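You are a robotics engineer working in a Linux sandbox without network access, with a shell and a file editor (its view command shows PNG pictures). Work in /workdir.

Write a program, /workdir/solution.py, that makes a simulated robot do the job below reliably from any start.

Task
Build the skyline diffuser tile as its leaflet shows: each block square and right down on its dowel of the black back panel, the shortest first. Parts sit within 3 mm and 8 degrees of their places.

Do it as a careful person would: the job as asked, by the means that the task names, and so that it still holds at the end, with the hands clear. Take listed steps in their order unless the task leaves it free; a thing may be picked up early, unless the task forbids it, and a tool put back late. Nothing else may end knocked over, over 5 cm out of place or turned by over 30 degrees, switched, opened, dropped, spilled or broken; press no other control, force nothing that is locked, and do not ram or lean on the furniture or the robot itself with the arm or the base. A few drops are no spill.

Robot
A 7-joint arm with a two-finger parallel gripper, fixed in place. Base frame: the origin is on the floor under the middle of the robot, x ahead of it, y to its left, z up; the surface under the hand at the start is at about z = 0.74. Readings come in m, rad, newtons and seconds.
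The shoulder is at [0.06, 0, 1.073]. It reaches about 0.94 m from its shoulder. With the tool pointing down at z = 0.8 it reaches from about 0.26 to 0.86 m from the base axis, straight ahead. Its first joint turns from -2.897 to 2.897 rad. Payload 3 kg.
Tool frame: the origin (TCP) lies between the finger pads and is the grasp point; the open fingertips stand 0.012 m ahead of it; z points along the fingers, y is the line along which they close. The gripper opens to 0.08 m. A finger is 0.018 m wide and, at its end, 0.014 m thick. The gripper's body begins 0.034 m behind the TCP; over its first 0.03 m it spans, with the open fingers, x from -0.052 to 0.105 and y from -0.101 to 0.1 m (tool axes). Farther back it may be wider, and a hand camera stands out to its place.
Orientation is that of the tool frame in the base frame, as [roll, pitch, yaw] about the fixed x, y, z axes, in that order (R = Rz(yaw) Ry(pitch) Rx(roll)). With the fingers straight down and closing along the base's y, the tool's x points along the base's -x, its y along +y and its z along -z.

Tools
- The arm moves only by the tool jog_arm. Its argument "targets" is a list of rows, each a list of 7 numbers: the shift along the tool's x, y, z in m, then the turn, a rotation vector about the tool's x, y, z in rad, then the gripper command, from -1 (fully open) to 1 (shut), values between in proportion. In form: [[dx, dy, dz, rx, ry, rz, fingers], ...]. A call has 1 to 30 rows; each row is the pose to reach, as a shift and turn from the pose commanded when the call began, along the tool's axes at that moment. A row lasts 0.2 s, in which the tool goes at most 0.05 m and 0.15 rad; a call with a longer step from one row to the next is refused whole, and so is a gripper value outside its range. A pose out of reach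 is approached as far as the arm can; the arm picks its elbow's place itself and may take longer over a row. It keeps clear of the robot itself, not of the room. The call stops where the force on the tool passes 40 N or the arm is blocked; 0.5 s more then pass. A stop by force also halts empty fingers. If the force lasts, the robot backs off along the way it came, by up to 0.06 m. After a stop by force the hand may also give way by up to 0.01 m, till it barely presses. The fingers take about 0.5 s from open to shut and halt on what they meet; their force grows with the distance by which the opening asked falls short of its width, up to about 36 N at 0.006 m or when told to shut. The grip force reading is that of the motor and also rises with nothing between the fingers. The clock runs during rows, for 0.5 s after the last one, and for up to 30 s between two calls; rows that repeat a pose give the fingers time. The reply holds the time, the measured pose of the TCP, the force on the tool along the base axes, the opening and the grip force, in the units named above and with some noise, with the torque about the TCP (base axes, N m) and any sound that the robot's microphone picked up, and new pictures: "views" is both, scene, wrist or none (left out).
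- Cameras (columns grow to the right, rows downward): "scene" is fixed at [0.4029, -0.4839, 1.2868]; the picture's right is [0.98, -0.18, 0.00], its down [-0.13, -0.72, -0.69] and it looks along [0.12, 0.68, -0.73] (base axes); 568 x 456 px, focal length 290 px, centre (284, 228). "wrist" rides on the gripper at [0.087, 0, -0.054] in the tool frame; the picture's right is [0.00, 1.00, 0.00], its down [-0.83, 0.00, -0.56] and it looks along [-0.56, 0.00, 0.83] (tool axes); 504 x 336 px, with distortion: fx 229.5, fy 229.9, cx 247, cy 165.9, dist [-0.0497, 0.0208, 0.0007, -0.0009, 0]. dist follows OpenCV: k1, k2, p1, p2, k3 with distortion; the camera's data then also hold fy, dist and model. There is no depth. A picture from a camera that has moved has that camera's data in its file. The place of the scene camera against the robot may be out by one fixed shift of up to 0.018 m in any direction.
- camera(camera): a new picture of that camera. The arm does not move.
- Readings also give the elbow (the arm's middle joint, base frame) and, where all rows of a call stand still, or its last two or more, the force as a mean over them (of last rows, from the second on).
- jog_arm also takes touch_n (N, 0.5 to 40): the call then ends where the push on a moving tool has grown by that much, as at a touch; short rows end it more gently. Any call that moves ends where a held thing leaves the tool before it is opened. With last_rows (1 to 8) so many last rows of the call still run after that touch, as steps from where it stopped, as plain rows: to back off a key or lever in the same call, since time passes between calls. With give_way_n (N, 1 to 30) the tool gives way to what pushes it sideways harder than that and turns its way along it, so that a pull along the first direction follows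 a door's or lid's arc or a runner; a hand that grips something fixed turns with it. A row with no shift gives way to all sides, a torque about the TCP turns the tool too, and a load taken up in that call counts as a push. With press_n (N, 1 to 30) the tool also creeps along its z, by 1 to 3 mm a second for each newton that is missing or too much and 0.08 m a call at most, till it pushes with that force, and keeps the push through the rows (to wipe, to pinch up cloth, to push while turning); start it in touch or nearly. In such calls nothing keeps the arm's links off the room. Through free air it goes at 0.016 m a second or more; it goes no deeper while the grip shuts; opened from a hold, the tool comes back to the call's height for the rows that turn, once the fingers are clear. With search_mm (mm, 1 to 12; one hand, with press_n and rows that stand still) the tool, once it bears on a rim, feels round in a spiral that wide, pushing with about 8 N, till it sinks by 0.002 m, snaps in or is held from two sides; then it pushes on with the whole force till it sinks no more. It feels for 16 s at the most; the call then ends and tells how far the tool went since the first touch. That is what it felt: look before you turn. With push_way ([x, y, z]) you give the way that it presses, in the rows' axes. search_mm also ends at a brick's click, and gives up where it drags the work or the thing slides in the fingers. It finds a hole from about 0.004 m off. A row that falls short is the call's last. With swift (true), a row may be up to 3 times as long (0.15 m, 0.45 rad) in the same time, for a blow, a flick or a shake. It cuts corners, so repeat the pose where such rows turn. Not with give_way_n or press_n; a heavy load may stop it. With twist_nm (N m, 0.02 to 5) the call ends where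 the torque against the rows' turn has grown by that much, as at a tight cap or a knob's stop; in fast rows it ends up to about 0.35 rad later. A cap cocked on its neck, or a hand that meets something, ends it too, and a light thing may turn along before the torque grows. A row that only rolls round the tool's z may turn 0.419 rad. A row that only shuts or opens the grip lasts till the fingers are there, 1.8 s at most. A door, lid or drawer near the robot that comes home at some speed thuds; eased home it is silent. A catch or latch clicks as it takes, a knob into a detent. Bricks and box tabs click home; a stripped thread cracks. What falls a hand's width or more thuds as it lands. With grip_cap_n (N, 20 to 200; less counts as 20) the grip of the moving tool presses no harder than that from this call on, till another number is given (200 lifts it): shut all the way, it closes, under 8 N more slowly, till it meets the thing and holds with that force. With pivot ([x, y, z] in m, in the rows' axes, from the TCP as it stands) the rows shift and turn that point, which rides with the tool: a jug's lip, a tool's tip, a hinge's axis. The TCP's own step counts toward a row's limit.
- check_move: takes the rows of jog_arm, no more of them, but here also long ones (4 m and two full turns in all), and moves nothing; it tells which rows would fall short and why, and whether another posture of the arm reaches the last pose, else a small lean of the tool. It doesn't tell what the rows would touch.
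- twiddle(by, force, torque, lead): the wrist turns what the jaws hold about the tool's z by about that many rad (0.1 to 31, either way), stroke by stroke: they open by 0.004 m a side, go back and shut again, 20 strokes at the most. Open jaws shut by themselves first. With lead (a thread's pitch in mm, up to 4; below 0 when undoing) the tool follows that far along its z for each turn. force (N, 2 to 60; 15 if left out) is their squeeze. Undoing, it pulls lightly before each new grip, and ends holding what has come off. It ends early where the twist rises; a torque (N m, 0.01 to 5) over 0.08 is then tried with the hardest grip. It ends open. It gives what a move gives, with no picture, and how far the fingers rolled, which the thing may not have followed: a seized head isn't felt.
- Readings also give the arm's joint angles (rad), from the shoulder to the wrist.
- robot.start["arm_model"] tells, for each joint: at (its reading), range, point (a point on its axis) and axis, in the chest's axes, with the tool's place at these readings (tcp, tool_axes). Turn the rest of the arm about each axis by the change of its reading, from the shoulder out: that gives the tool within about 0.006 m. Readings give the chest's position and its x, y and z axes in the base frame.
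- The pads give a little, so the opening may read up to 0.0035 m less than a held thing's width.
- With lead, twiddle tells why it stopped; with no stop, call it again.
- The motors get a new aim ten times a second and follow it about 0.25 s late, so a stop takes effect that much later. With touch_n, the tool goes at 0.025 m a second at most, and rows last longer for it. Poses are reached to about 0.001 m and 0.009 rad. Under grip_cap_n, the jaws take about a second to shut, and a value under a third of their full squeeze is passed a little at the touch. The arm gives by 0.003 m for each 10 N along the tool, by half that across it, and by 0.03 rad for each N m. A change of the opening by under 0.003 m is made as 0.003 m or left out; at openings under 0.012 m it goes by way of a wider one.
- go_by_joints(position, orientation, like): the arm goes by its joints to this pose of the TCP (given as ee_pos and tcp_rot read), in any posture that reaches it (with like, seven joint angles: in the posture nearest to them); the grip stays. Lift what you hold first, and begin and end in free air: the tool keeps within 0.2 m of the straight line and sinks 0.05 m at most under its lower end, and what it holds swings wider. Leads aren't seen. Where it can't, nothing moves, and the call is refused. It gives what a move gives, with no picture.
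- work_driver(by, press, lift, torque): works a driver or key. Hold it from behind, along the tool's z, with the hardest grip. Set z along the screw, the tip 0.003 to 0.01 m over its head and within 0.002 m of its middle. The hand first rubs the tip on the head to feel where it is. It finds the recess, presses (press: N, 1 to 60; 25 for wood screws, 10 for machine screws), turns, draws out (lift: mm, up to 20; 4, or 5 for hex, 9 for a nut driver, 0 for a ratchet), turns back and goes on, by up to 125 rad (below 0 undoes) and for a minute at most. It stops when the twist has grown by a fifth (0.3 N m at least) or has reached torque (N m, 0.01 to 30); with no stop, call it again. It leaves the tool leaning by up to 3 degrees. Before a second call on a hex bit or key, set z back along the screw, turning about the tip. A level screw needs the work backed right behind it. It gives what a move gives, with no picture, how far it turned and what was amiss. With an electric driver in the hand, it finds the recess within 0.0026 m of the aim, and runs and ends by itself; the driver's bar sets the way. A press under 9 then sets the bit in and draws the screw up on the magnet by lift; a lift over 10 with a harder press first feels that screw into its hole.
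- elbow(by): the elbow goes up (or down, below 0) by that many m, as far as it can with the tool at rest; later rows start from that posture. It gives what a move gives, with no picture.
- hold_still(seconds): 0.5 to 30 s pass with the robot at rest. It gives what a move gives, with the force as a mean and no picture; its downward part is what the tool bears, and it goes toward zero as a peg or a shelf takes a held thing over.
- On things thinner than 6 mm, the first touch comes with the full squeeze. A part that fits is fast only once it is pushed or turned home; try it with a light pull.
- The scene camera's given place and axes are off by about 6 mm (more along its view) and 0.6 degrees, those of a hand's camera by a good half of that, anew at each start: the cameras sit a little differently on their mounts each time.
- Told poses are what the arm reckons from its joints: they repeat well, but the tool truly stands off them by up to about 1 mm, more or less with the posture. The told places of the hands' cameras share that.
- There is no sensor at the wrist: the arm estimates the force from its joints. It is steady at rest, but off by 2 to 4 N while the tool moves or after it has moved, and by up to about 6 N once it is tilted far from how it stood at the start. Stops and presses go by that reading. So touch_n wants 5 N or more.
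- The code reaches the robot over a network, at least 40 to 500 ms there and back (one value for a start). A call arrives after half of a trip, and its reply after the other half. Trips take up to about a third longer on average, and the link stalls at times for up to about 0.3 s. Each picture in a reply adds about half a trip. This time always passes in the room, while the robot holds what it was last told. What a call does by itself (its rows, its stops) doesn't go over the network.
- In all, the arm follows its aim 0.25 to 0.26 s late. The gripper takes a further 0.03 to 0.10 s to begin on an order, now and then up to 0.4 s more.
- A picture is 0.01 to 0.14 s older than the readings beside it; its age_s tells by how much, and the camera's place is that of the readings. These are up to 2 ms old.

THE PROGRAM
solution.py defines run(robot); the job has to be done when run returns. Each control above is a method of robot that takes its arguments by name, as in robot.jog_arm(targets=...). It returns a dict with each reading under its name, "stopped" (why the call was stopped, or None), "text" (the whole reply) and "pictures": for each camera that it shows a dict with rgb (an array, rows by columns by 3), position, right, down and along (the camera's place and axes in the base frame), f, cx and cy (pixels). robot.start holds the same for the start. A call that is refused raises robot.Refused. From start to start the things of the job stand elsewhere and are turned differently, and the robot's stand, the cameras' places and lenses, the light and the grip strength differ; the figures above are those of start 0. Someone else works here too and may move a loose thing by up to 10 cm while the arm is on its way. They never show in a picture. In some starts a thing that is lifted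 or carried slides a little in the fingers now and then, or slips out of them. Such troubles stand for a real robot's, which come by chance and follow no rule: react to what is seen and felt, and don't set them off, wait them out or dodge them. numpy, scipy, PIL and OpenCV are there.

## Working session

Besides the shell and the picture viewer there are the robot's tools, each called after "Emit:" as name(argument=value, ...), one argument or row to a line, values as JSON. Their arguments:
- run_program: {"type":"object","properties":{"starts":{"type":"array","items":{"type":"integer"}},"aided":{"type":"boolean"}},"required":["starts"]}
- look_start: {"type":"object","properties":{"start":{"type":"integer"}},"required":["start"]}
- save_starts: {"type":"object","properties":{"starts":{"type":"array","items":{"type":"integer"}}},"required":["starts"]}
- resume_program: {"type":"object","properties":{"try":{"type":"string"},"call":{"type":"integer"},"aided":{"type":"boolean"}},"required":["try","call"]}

Start 0 reads:
time: 0.0
ee_pos: [0.5293, -0.0625, 1.0151]
tcp_rot: [3.142, -0.002, -3.141]
ft_force: [0.0, 0.0, 0.0]
moment: [0.0, 0.0, 0.0]
width: 0.0801
grasp_force: 0.0
joint angles: [0.211, -0.159, -0.34, 2.395, -0.068, 0.901, -0.082]
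elbow: [0.092, -0.0211, 1.3973]
chest position: [0.0, 0.0, 1.0729]
chest axes: [[1.0, 0.0, 0.0], [0.0, 1.0, 0.0], [0.0, 0.0, 1.0]]
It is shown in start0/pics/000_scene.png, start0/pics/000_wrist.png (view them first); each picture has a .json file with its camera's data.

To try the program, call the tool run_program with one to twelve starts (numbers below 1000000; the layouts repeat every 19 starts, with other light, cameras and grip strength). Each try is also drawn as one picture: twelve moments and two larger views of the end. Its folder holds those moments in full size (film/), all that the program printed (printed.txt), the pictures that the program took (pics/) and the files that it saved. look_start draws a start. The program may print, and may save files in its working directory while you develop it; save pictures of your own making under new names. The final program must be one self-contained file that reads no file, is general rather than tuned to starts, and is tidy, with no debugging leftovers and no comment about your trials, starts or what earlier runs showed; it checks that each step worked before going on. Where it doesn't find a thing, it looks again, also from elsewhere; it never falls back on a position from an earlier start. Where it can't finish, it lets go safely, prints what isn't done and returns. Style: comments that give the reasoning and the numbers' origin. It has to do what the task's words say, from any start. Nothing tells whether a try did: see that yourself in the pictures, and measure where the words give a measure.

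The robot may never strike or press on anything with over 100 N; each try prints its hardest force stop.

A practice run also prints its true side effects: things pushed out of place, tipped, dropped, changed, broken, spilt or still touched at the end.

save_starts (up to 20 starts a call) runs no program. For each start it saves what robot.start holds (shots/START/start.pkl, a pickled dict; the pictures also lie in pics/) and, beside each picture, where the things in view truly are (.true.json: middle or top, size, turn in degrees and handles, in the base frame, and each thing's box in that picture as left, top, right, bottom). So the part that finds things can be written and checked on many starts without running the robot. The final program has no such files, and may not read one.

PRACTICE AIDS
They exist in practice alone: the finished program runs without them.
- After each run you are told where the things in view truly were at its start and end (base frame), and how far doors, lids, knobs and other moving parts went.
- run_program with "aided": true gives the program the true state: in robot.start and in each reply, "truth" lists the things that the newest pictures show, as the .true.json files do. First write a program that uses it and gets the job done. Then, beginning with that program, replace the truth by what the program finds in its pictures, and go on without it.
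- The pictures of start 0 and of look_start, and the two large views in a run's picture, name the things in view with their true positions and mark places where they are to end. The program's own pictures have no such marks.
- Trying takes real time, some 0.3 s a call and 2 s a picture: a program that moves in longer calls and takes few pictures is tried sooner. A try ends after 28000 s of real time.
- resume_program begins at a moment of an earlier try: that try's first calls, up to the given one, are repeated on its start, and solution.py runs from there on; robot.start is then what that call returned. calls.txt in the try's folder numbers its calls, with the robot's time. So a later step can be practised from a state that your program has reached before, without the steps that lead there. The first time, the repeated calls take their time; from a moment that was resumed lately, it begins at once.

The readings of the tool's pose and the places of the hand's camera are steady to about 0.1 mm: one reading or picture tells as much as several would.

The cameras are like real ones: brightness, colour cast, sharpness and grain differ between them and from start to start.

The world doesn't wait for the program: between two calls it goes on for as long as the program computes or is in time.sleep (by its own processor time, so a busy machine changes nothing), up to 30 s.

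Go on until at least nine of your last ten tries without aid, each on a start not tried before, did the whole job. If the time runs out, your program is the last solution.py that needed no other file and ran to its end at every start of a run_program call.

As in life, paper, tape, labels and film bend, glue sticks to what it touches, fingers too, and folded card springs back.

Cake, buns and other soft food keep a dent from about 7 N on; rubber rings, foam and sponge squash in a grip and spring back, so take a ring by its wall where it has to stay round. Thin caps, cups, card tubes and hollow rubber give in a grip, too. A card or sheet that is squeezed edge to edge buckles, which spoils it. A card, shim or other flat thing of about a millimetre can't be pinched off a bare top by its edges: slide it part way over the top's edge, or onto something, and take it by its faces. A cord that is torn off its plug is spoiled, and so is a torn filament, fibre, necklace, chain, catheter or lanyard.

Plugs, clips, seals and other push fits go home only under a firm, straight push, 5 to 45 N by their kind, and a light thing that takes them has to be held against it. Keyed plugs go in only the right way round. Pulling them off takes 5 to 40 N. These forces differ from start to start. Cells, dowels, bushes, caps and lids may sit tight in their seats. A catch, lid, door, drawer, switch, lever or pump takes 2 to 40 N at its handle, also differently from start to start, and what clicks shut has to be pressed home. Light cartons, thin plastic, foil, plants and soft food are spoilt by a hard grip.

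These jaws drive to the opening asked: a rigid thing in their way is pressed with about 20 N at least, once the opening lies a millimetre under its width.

```bash
cd /workdir; ls -laR . | head -50; cat start0/pics/*.json; nproc; free -g; python3 -c "import cv2, numpy, scipy; print(cv2.__version__, numpy.__version__, scipy.__version__)"
```

```text
.:
total 16
drwxr-xr-x  4 agent agent 4096 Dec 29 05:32 .
drwxr-xr-x 22 root  root  4096 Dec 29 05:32 ..
drwxr-xr-x  2 agent agent 4096 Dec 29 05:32 pics
drwxr-xr-x  3 agent agent 4096 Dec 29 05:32 start0

./pics:
total 8
drwxr-xr-x 2 agent agent 4096 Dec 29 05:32 .
drwxr-xr-x 4 agent agent 4096 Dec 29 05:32 ..

./start0:
total 12
drwxr-xr-x 3 agent agent 4096 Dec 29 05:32 .
drwxr-xr-x 4 agent agent 4096 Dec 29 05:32 ..
drwxr-xr-x 2 agent agent 4096 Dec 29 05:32 pics

./start0/pics:
total 712
drwxr-xr-x 2 agent agent   4096 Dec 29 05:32 .
drwxr-xr-x 3 agent agent   4096 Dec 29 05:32 ..
-rw-r--r-- 1 agent agent    198 Jan  1  1970 000_scene.json
-rw-r--r-- 1 agent agent 428253 Jan  1  1970 000_scene.png
-rw-r--r-- 1 agent agent    274 Jan  1  1970 000_wrist.json
-rw-r--r-- 1 agent agent 279070 Jan  1  1970 000_wrist.png
{"position": [0.4029, -0.4839, 1.2868], "right": [0.9836, -0.1801, 0.0], "down": [-0.131, -0.7153, -0.6864], "along": [0.1236, 0.6752, -0.7272], "f": 290.0, "cx": 284.0, "cy": 228.0, "age_s": 0.107}{"position": [0.4422, -0.0627, 1.0697], "right": [0.0004, 1.0, -0.0006], "down": [0.8278, 0.0001, 0.561], "along": [0.561, -0.0008, -0.8278], "f": 229.5, "cx": 247.0, "cy": 165.9, "fy": 229.9, "dist": [-0.0497, 0.0208, 0.0007, -0.0009, 0], "model": "radial", "age_s": 0.129}2
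               total        used        free      shared  buff/cache   available
Mem:               3           0           3           0           0           3
Swap:              0           0           0
4.12.0 2.3.5 1.16.1
```

View /workdir/start0/pics/000_scene.png

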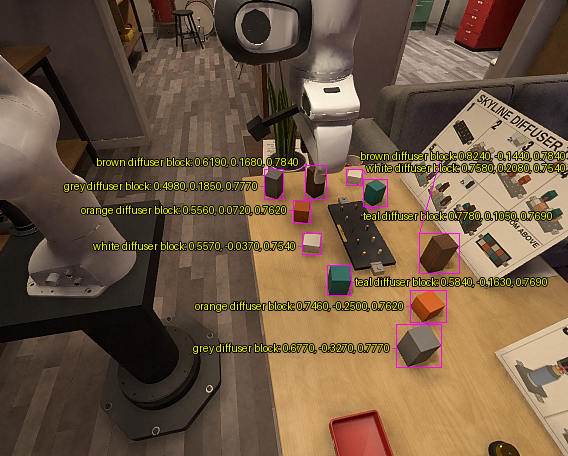

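View /workdir/start0/pics/000_wrist.png

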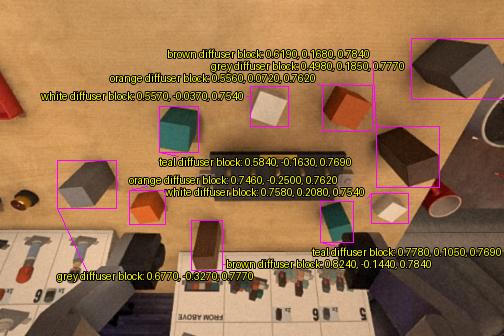

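Emit:
save_starts(
  starts=[0,1,2,3,4,5,6,7,8,9,10,11,12,13,14,15,16,17,18],
)

```text
shots/0: start.pkl, pics/000_scene.true.json, pics/000_wrist.true.json
shots/1: start.pkl, pics/000_scene.true.json, pics/000_wrist.true.json
shots/2: start.pkl, pics/000_scene.true.json, pics/000_wrist.true.json
shots/3: start.pkl, pics/000_scene.true.json, pics/000_wrist.true.json
shots/4: start.pkl, pics/000_scene.true.json, pics/000_wrist.true.json
shots/5: start.pkl, pics/000_scene.true.json, pics/000_wrist.true.json
shots/6: start.pkl, pics/000_scene.true.json, pics/000_wrist.true.json
shots/7: start.pkl, pics/000_scene.true.json, pics/000_wrist.true.json
shots/8: start.pkl, pics/000_scene.true.json, pics/000_wrist.true.json
shots/9: start.pkl, pics/000_scene.true.json, pics/000_wrist.true.json
shots/10: start.pkl, pics/000_scene.true.json, pics/000_wrist.true.json
shots/11: start.pkl, pics/000_scene.true.json, pics/000_wrist.true.json
shots/12: start.pkl, pics/000_scene.true.json, pics/000_wrist.true.json
shots/13: start.pkl, pics/000_scene.true.json, pics/000_wrist.true.json
shots/14: start.pkl, pics/000_scene.true.json, pics/000_wrist.true.json
shots/15: start.pkl, pics/000_scene.true.json, pics/000_wrist.true.json
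shots/16: start.pkl, pics/000_scene.true.json, pics/000_wrist.true.json
shots/17: start.pkl, pics/000_scene.true.json, pics/000_wrist.true.json
shots/18: start.pkl, pics/000_scene.true.json, pics/000_wrist.true.json
```

```bash
cd /workdir; ls -R shots/0; cat shots/0/pics/000_scene.true.json; echo; python3 -c "
import pickle
s=pickle.load(open('shots/0/start.pkl','rb'))
for k,v in s.items():
    if k=='pictures':
        for c,p in v.items(): print(c,{a:(b if a!='rgb' else b.shape) for a,b in p.items()})
    else: print(k,':',v)
"
python3 -c "
import cv2,pickle,numpy as np
s=pickle.load(open('shots/0/start.pkl','rb'))
for c in ['scene','wrist']:
    im=s['pictures'][c]['rgb'][...,::-1]
    cv2.imwrite('/tmp/%s.png'%c,cv2.resize(im,None,fx=3,fy=3,interpolation=cv2.INTER_CUBIC))
"
```

```text
shots/0:
pics
start.pkl

shots/0/pics:
000_scene.json
000_scene.png
000_scene.true.json
000_wrist.json
000_wrist.png
000_wrist.true.json
{"time_s": 0.0, "things": [{"name": "white diffuser block", "centre": [0.758, 0.208, 0.754], "size": [0.04, 0.04, 0.028], "yaw": 62.0, "tilt": 0, "foot_top_z": [0.74, 0.768], "box": [346, 169, 362, 185]}, {"name": "white diffuser block", "centre": [0.557, -0.037, 0.754], "size": [0.04, 0.04, 0.028], "yaw": -110.0, "tilt": 0, "foot_top_z": [0.74, 0.768], "box": [302, 233, 321, 254]}, {"name": "orange diffuser block", "centre": [0.746, -0.25, 0.762], "size": [0.04, 0.04, 0.043], "yaw": -167.0, "tilt": 0, "foot_top_z": [0.74, 0.783], "box": [410, 290, 446, 322]}, {"name": "orange diffuser block", "centre": [0.556, 0.072, 0.762], "size": [0.04, 0.04, 0.043], "yaw": -110.0, "tilt": 0, "foot_top_z": [0.74, 0.783], "box": [293, 200, 310, 223]}, {"name": "teal diffuser block", "centre": [0.778, 0.105, 0.769], "size": [0.04, 0.04, 0.058], "yaw": 23.0, "tilt":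 0, "foot_top_z": [0.74, 0.798], "box": [363, 179, 387, 206]}, {"name": "teal diffuser block", "centre": [0.584, -0.163, 0.769], "size": [0.04, 0.04, 0.058], "yaw": -101.0, "tilt": 0, "foot_top_z": [0.74, 0.798], "box": [327, 265, 351, 295]}, {"name": "grey diffuser block", "centre": [0.677, -0.327, 0.777], "size": [0.04, 0.04, 0.073], "yaw": -84.0, "tilt": 0, "foot_top_z": [0.74, 0.813], "box": [396, 324, 441, 367]}, {"name": "grey diffuser block", "centre": [0.498, 0.185, 0.777], "size": [0.04, 0.04, 0.073], "yaw": 53.0, "tilt": 0, "foot_top_z": [0.74, 0.813], "box": [264, 169, 283, 199]}, {"name": "brown diffuser block", "centre": [0.824, -0.144, 0.784], "size": [0.04, 0.04, 0.088], "yaw": 94.0, "tilt": 0, "foot_top_z": [0.74, 0.828], "box": [419, 233, 459, 273]}, {"name": "brown diffuser block", "centre": [0.619, 0.168, 0.784], "size": [0.04, 0.04, 0.088], "yaw": -155.0, "tilt": 0, "foot_top_z": [0.74, 0.828], "box": [305, 165, 326, 199]}]}
stopped : None
text : time: 0.0
ee_pos: [0.5293, -0.0625, 1.0151]
tcp_rot: [3.142, -0.002, -3.141]
ft_force: [0.0, 0.0, 0.0]
moment: [0.0, 0.0, 0.0]
width: 0.0801
grasp_force: 0.0
joint angles: [0.211, -0.159, -0.34, 2.395, -0.068, 0.901, -0.082]
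elbow: [0.092, -0.0211, 1.3973]
chest position: [0.0, 0.0, 1.0729]
chest axes: [[1.0, 0.0, 0.0], [0.0, 1.0, 0.0], [0.0, 0.0, 1.0]]
time : 0.0
ee_pos : [0.5293, -0.0625, 1.0151]
tcp_rot : [3.142, -0.002, -3.141]
ft_force : [0.0, 0.0, 0.0]
moment : [0.0, 0.0, 0.0]
width : 0.0801
grasp_force : 0.0
joint angles : [0.211, -0.159, -0.34, 2.395, -0.068, 0.901, -0.082]
elbow : [0.092, -0.0211, 1.3973]
chest position : [0.0, 0.0, 1.0729]
chest axes : [[1.0, 0.0, 0.0], [0.0, 1.0, 0.0], [0.0, 0.0, 1.0]]
scene {'position': array([ 0.4029, -0.4839,  1.2868]), 'right': array([ 0.9836, -0.1801,  0.    ]), 'down': array([-0.131 , -0.7153, -0.6864]), 'along': array([ 0.1236,  0.6752, -0.7272]), 'f': 290.0, 'cx': 284.0, 'cy': 228.0, 'age_s': 0.107, 'rgb': (456, 568, 3)}
wrist {'position': array([ 0.4422, -0.0627,  1.0697]), 'right': array([ 4.e-04,  1.e+00, -6.e-04]), 'down': array([8.278e-01, 1.000e-04, 5.610e-01]), 'along': array([ 5.610e-01, -8.000e-04, -8.278e-01]), 'f': 229.5, 'cx': 247.0, 'cy': 165.9, 'fy': 229.9, 'dist': array([-0.0497,  0.0208,  0.0007, -0.0009,  0.    ]), 'model': 'radial', 'age_s': 0.129, 'rgb': (336, 504, 3)}
arm_model : {'at': [0.21171, -0.15813, -0.33947, 2.39424, -0.06789, 0.89972, -0.08203], 'range': [[-2.86234, 2.86234], [-1.72788, 1.72788], [-2.86234, 2.86234], [0.10472, 3.03687], [-2.86234, 2.86234], [-0.57596, 3.12414], [-3.64774, 2.07694]], 'point': [[0.06, 0.0, 0.0], [0.06, 0.0, 0.0], [0.0114, -0.0105, 0.3121], [0.0923, -0.0212, 0.3243], [0.4422, -0.0555, 0.1492], [0.4422, -0.0555, 0.1492], [0.5296, -0.0627, 0.042]], 'axis': [[0.0, 0.0, 1.0], [-0.2102, 0.9777, 0.0], [-0.1539, -0.0331, 0.9875], [0.1233, 0.991, 0.0524], [0.7792, -0.064, -0.6235], [0.0814, 0.9967, -0.0006], [-0.0022, -0.0004, -1.0]], 'slides': [False, False, False, False, False, False, False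], 'tcp': [0.5294, -0.0627, -0.058], 'tool_axes': [[-1.0, -0.0005, 0.0022], [-0.0005, 1.0, -0.0004], [-0.0022, -0.0004, -1.0]]}
```

View /tmp/scene.png

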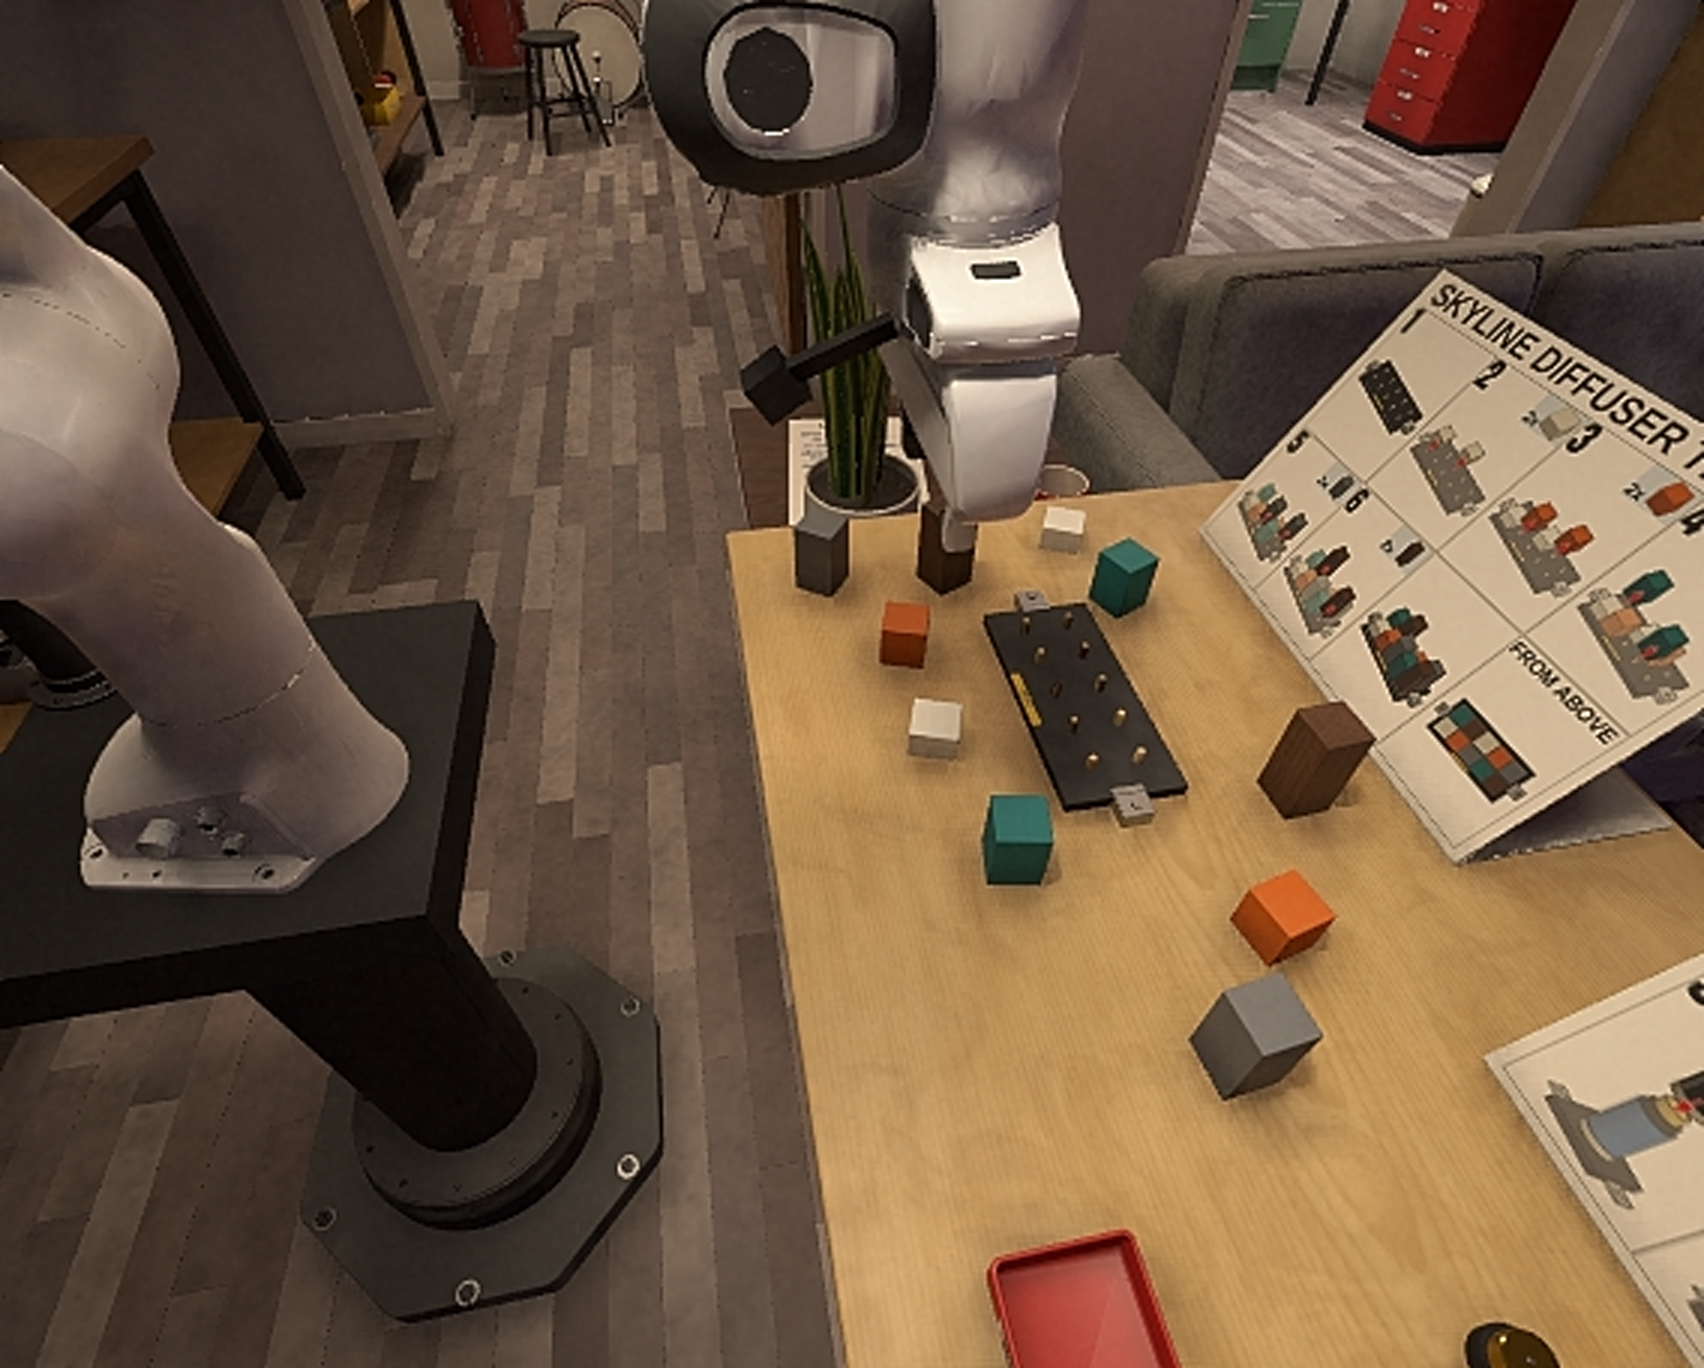

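View /tmp/wrist.png

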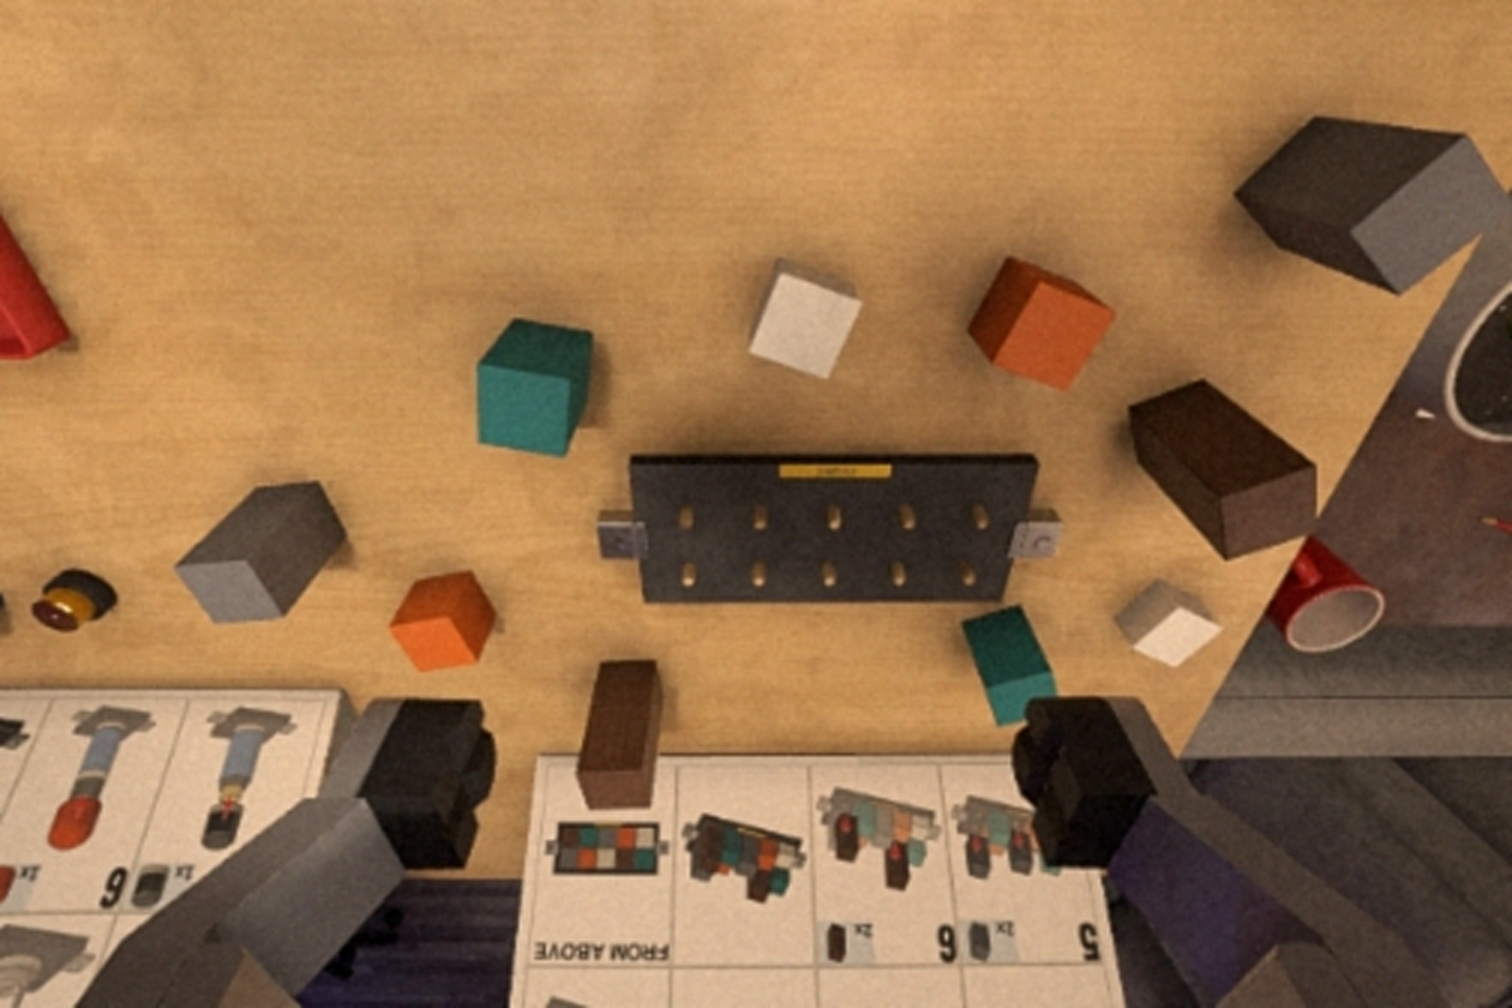

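```bash
cd /workdir; mkdir -p dev; cat > dev/mont.py <<'E'
import cv2,pickle,numpy as np,sys
def load(i): return pickle.load(open(f'/workdir/shots/{i}/start.pkl','rb'))
for c in ['scene','wrist']:
  for k in range(0,19,6):
    ims=[]
    for i in range(k,k+6):
        if i>18: ims.append(np.zeros_like(ims[0])); continue
        im=load(i)['pictures'][c]['rgb'][...,::-1].copy()
        cv2.putText(im,str(i),(5,25),0,0.9,(0,255,255),2)
        ims.append(im)
    H=max(i.shape[0] for i in ims);W=max(i.shape[1] for i in ims)
    ims=[cv2.copyMakeBorder(i,0,H-i.shape[0],0,W-i.shape[1],0) for i in ims]
    m=np.vstack([np.hstack(ims[:3]),np.hstack(ims[3:])])
    cv2.imwrite(f'/tmp/m_{c}_{k}.png',m)
for i in range(19):
    s=load(i)
    print(i,s['ee_pos'],s['tcp_rot'],s['chest position'],s['pictures']['scene']['position'],s['pictures']['scene']['f'],s['pictures']['scene']['rgb'].shape,s['pictures']['wrist']['f'],s['pictures']['wrist']['rgb'].shape,s['pictures']['wrist']['position'])
E
python3 dev/mont.py
```

```text
0 [0.5293, -0.0625, 1.0151] [3.142, -0.002, -3.141] [0.0, 0.0, 1.0729] [ 0.4029 -0.4839  1.2868] 290.0 (456, 568, 3) 229.5 (336, 504, 3) [ 0.4422 -0.0627  1.0697]
1 [0.4446, -0.2441, 0.9875] [3.14, 0.0, 3.139] [-0.0, 0.0001, 1.0729] [0.409  0.4886 1.4452] 267.8 (456, 568, 3) 229.5 (336, 504, 3) [ 0.3572 -0.2445  1.0423]
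2 [0.3962, 0.3956, 0.9855] [-3.142, 0.0, 3.141] [-0.0002, 0.0, 1.0731] [ 0.2252 -0.4785  1.4547] 257.2 (456, 568, 3) 229.5 (336, 504, 3) [0.309  0.396  1.0403]
3 [0.436, -0.1437, 1.0518] [3.142, 0.0, -3.14] [-0.0001, -0.0002, 1.0731] [0.4094 0.6334 1.2898] 241.1 (456, 568, 3) 229.5 (336, 504, 3) [ 0.349  -0.1431  1.1064]
4 [0.4011, 0.0889, 1.0801] [-3.142, 0.0, 3.142] [0.0001, -0.0, 1.073] [ 0.4071 -0.6287  1.4562] 214.3 (456, 568, 3) 229.5 (336, 504, 3) [0.314  0.0882 1.1345]
5 [0.5147, -0.0624, 0.9844] [3.141, 0.0, 3.141] [0.0, 0.0, 1.0732] [0.2247 0.6299 1.4522] 255.5 (456, 568, 3) 229.5 (336, 504, 3) [ 0.4277 -0.063   1.039 ]
6 [0.4549, 0.0794, 1.0449] [-3.14, -0.003, -3.14] [0.0002, -0.0001, 1.073] [0.2284 0.4897 1.2838] 190.3 (456, 568, 3) 229.5 (336, 504, 3) [0.3693 0.0785 1.0998]
7 [0.1252, 0.4522, 1.0766] [-3.14, 0.0, 3.142] [-0.0001, 0.0002, 1.0729] [0.3966 0.6424 1.2818] 190.3 (456, 568, 3) 229.5 (336, 504, 3) [0.0392 0.4526 1.1311]
8 [0.4701, -0.1882, 1.0469] [3.142, 0.0, -3.141] [-0.0, -0.0001, 1.0729] [0.41   0.6356 1.4475] 281.1 (456, 568, 3) 229.5 (336, 504, 3) [ 0.3841 -0.1884  1.1013]
9 [0.5265, 0.0765, 1.0343] [-3.141, 0.0, 3.141] [-0.0002, 0.0002, 1.0731] [0.2264 0.6401 1.4434] 215.5 (456, 568, 3) 229.5 (336, 504, 3) [0.4399 0.0754 1.0892]
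10 [0.3875, 0.2924, 1.056] [3.14, 0.0, 3.14] [0.0001, -0.0001, 1.0729] [ 0.3943 -0.6346  1.4464] 243.8 (456, 568, 3) 229.5 (336, 504, 3) [0.3017 0.2926 1.1107]
11 [0.4096, -0.1435, 1.0281] [3.138, 0.0, 3.136] [-0.0001, -0.0001, 1.0729] [0.0606 0.6393 1.4456] 222.3 (456, 568, 3) 229.5 (336, 504, 3) [ 0.3228 -0.1429  1.0824]
12 [0.3774, -0.1445, 1.0738] [-3.141, 0.0, 3.141] [0.0002, 0.0002, 1.073] [ 0.4074 -0.6317  1.2902] 267.2 (456, 568, 3) 229.5 (336, 504, 3) [ 0.29   -0.1451  1.1287]
13 [0.182, 0.3843, 1.0015] [-3.142, 0.0, -3.141] [0.0002, 0.0, 1.0731] [0.3954 0.4924 1.282 ] 191.7 (456, 568, 3) 229.5 (336, 504, 3) [0.0954 0.3851 1.0562]
14 [0.3994, 0.1508, 1.0783] [3.141, 0.0, -3.142] [-0.0001, 0.0, 1.0728] [0.2215 0.493  1.4414] 210.7 (456, 568, 3) 229.5 (336, 504, 3) [0.3128 0.15   1.1329]
15 [0.4458, 0.318, 1.0265] [-3.142, 0.0, -3.141] [-0.0002, 0.0001, 1.073] [0.0614 0.6477 1.4433] 226.4 (456, 568, 3) 229.5 (336, 504, 3) [0.3597 0.3185 1.081 ]
16 [0.4418, -0.1819, 1.0891] [-3.142, 0.0, 3.14] [0.0, -0.0001, 1.073] [ 0.2339 -0.633   1.2948] 235.5 (456, 568, 3) 229.5 (336, 504, 3) [ 0.3556 -0.1813  1.1433]
17 [0.4029, 0.3524, 1.0438] [-3.142, 0.0, 3.14] [0.0001, -0.0, 1.0728] [ 0.4068 -0.6314  1.2907] 246.0 (456, 568, 3) 229.5 (336, 504, 3) [0.3172 0.353  1.0986]
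18 [0.4289, -0.2269, 0.9989] [-3.139, 0.002, -3.14] [-0.0001, 0.0002, 1.073] [0.3974 0.6336 1.4471] 273.5 (456, 568, 3) 229.5 (336, 504, 3) [ 0.3414 -0.2273  1.0535]
```

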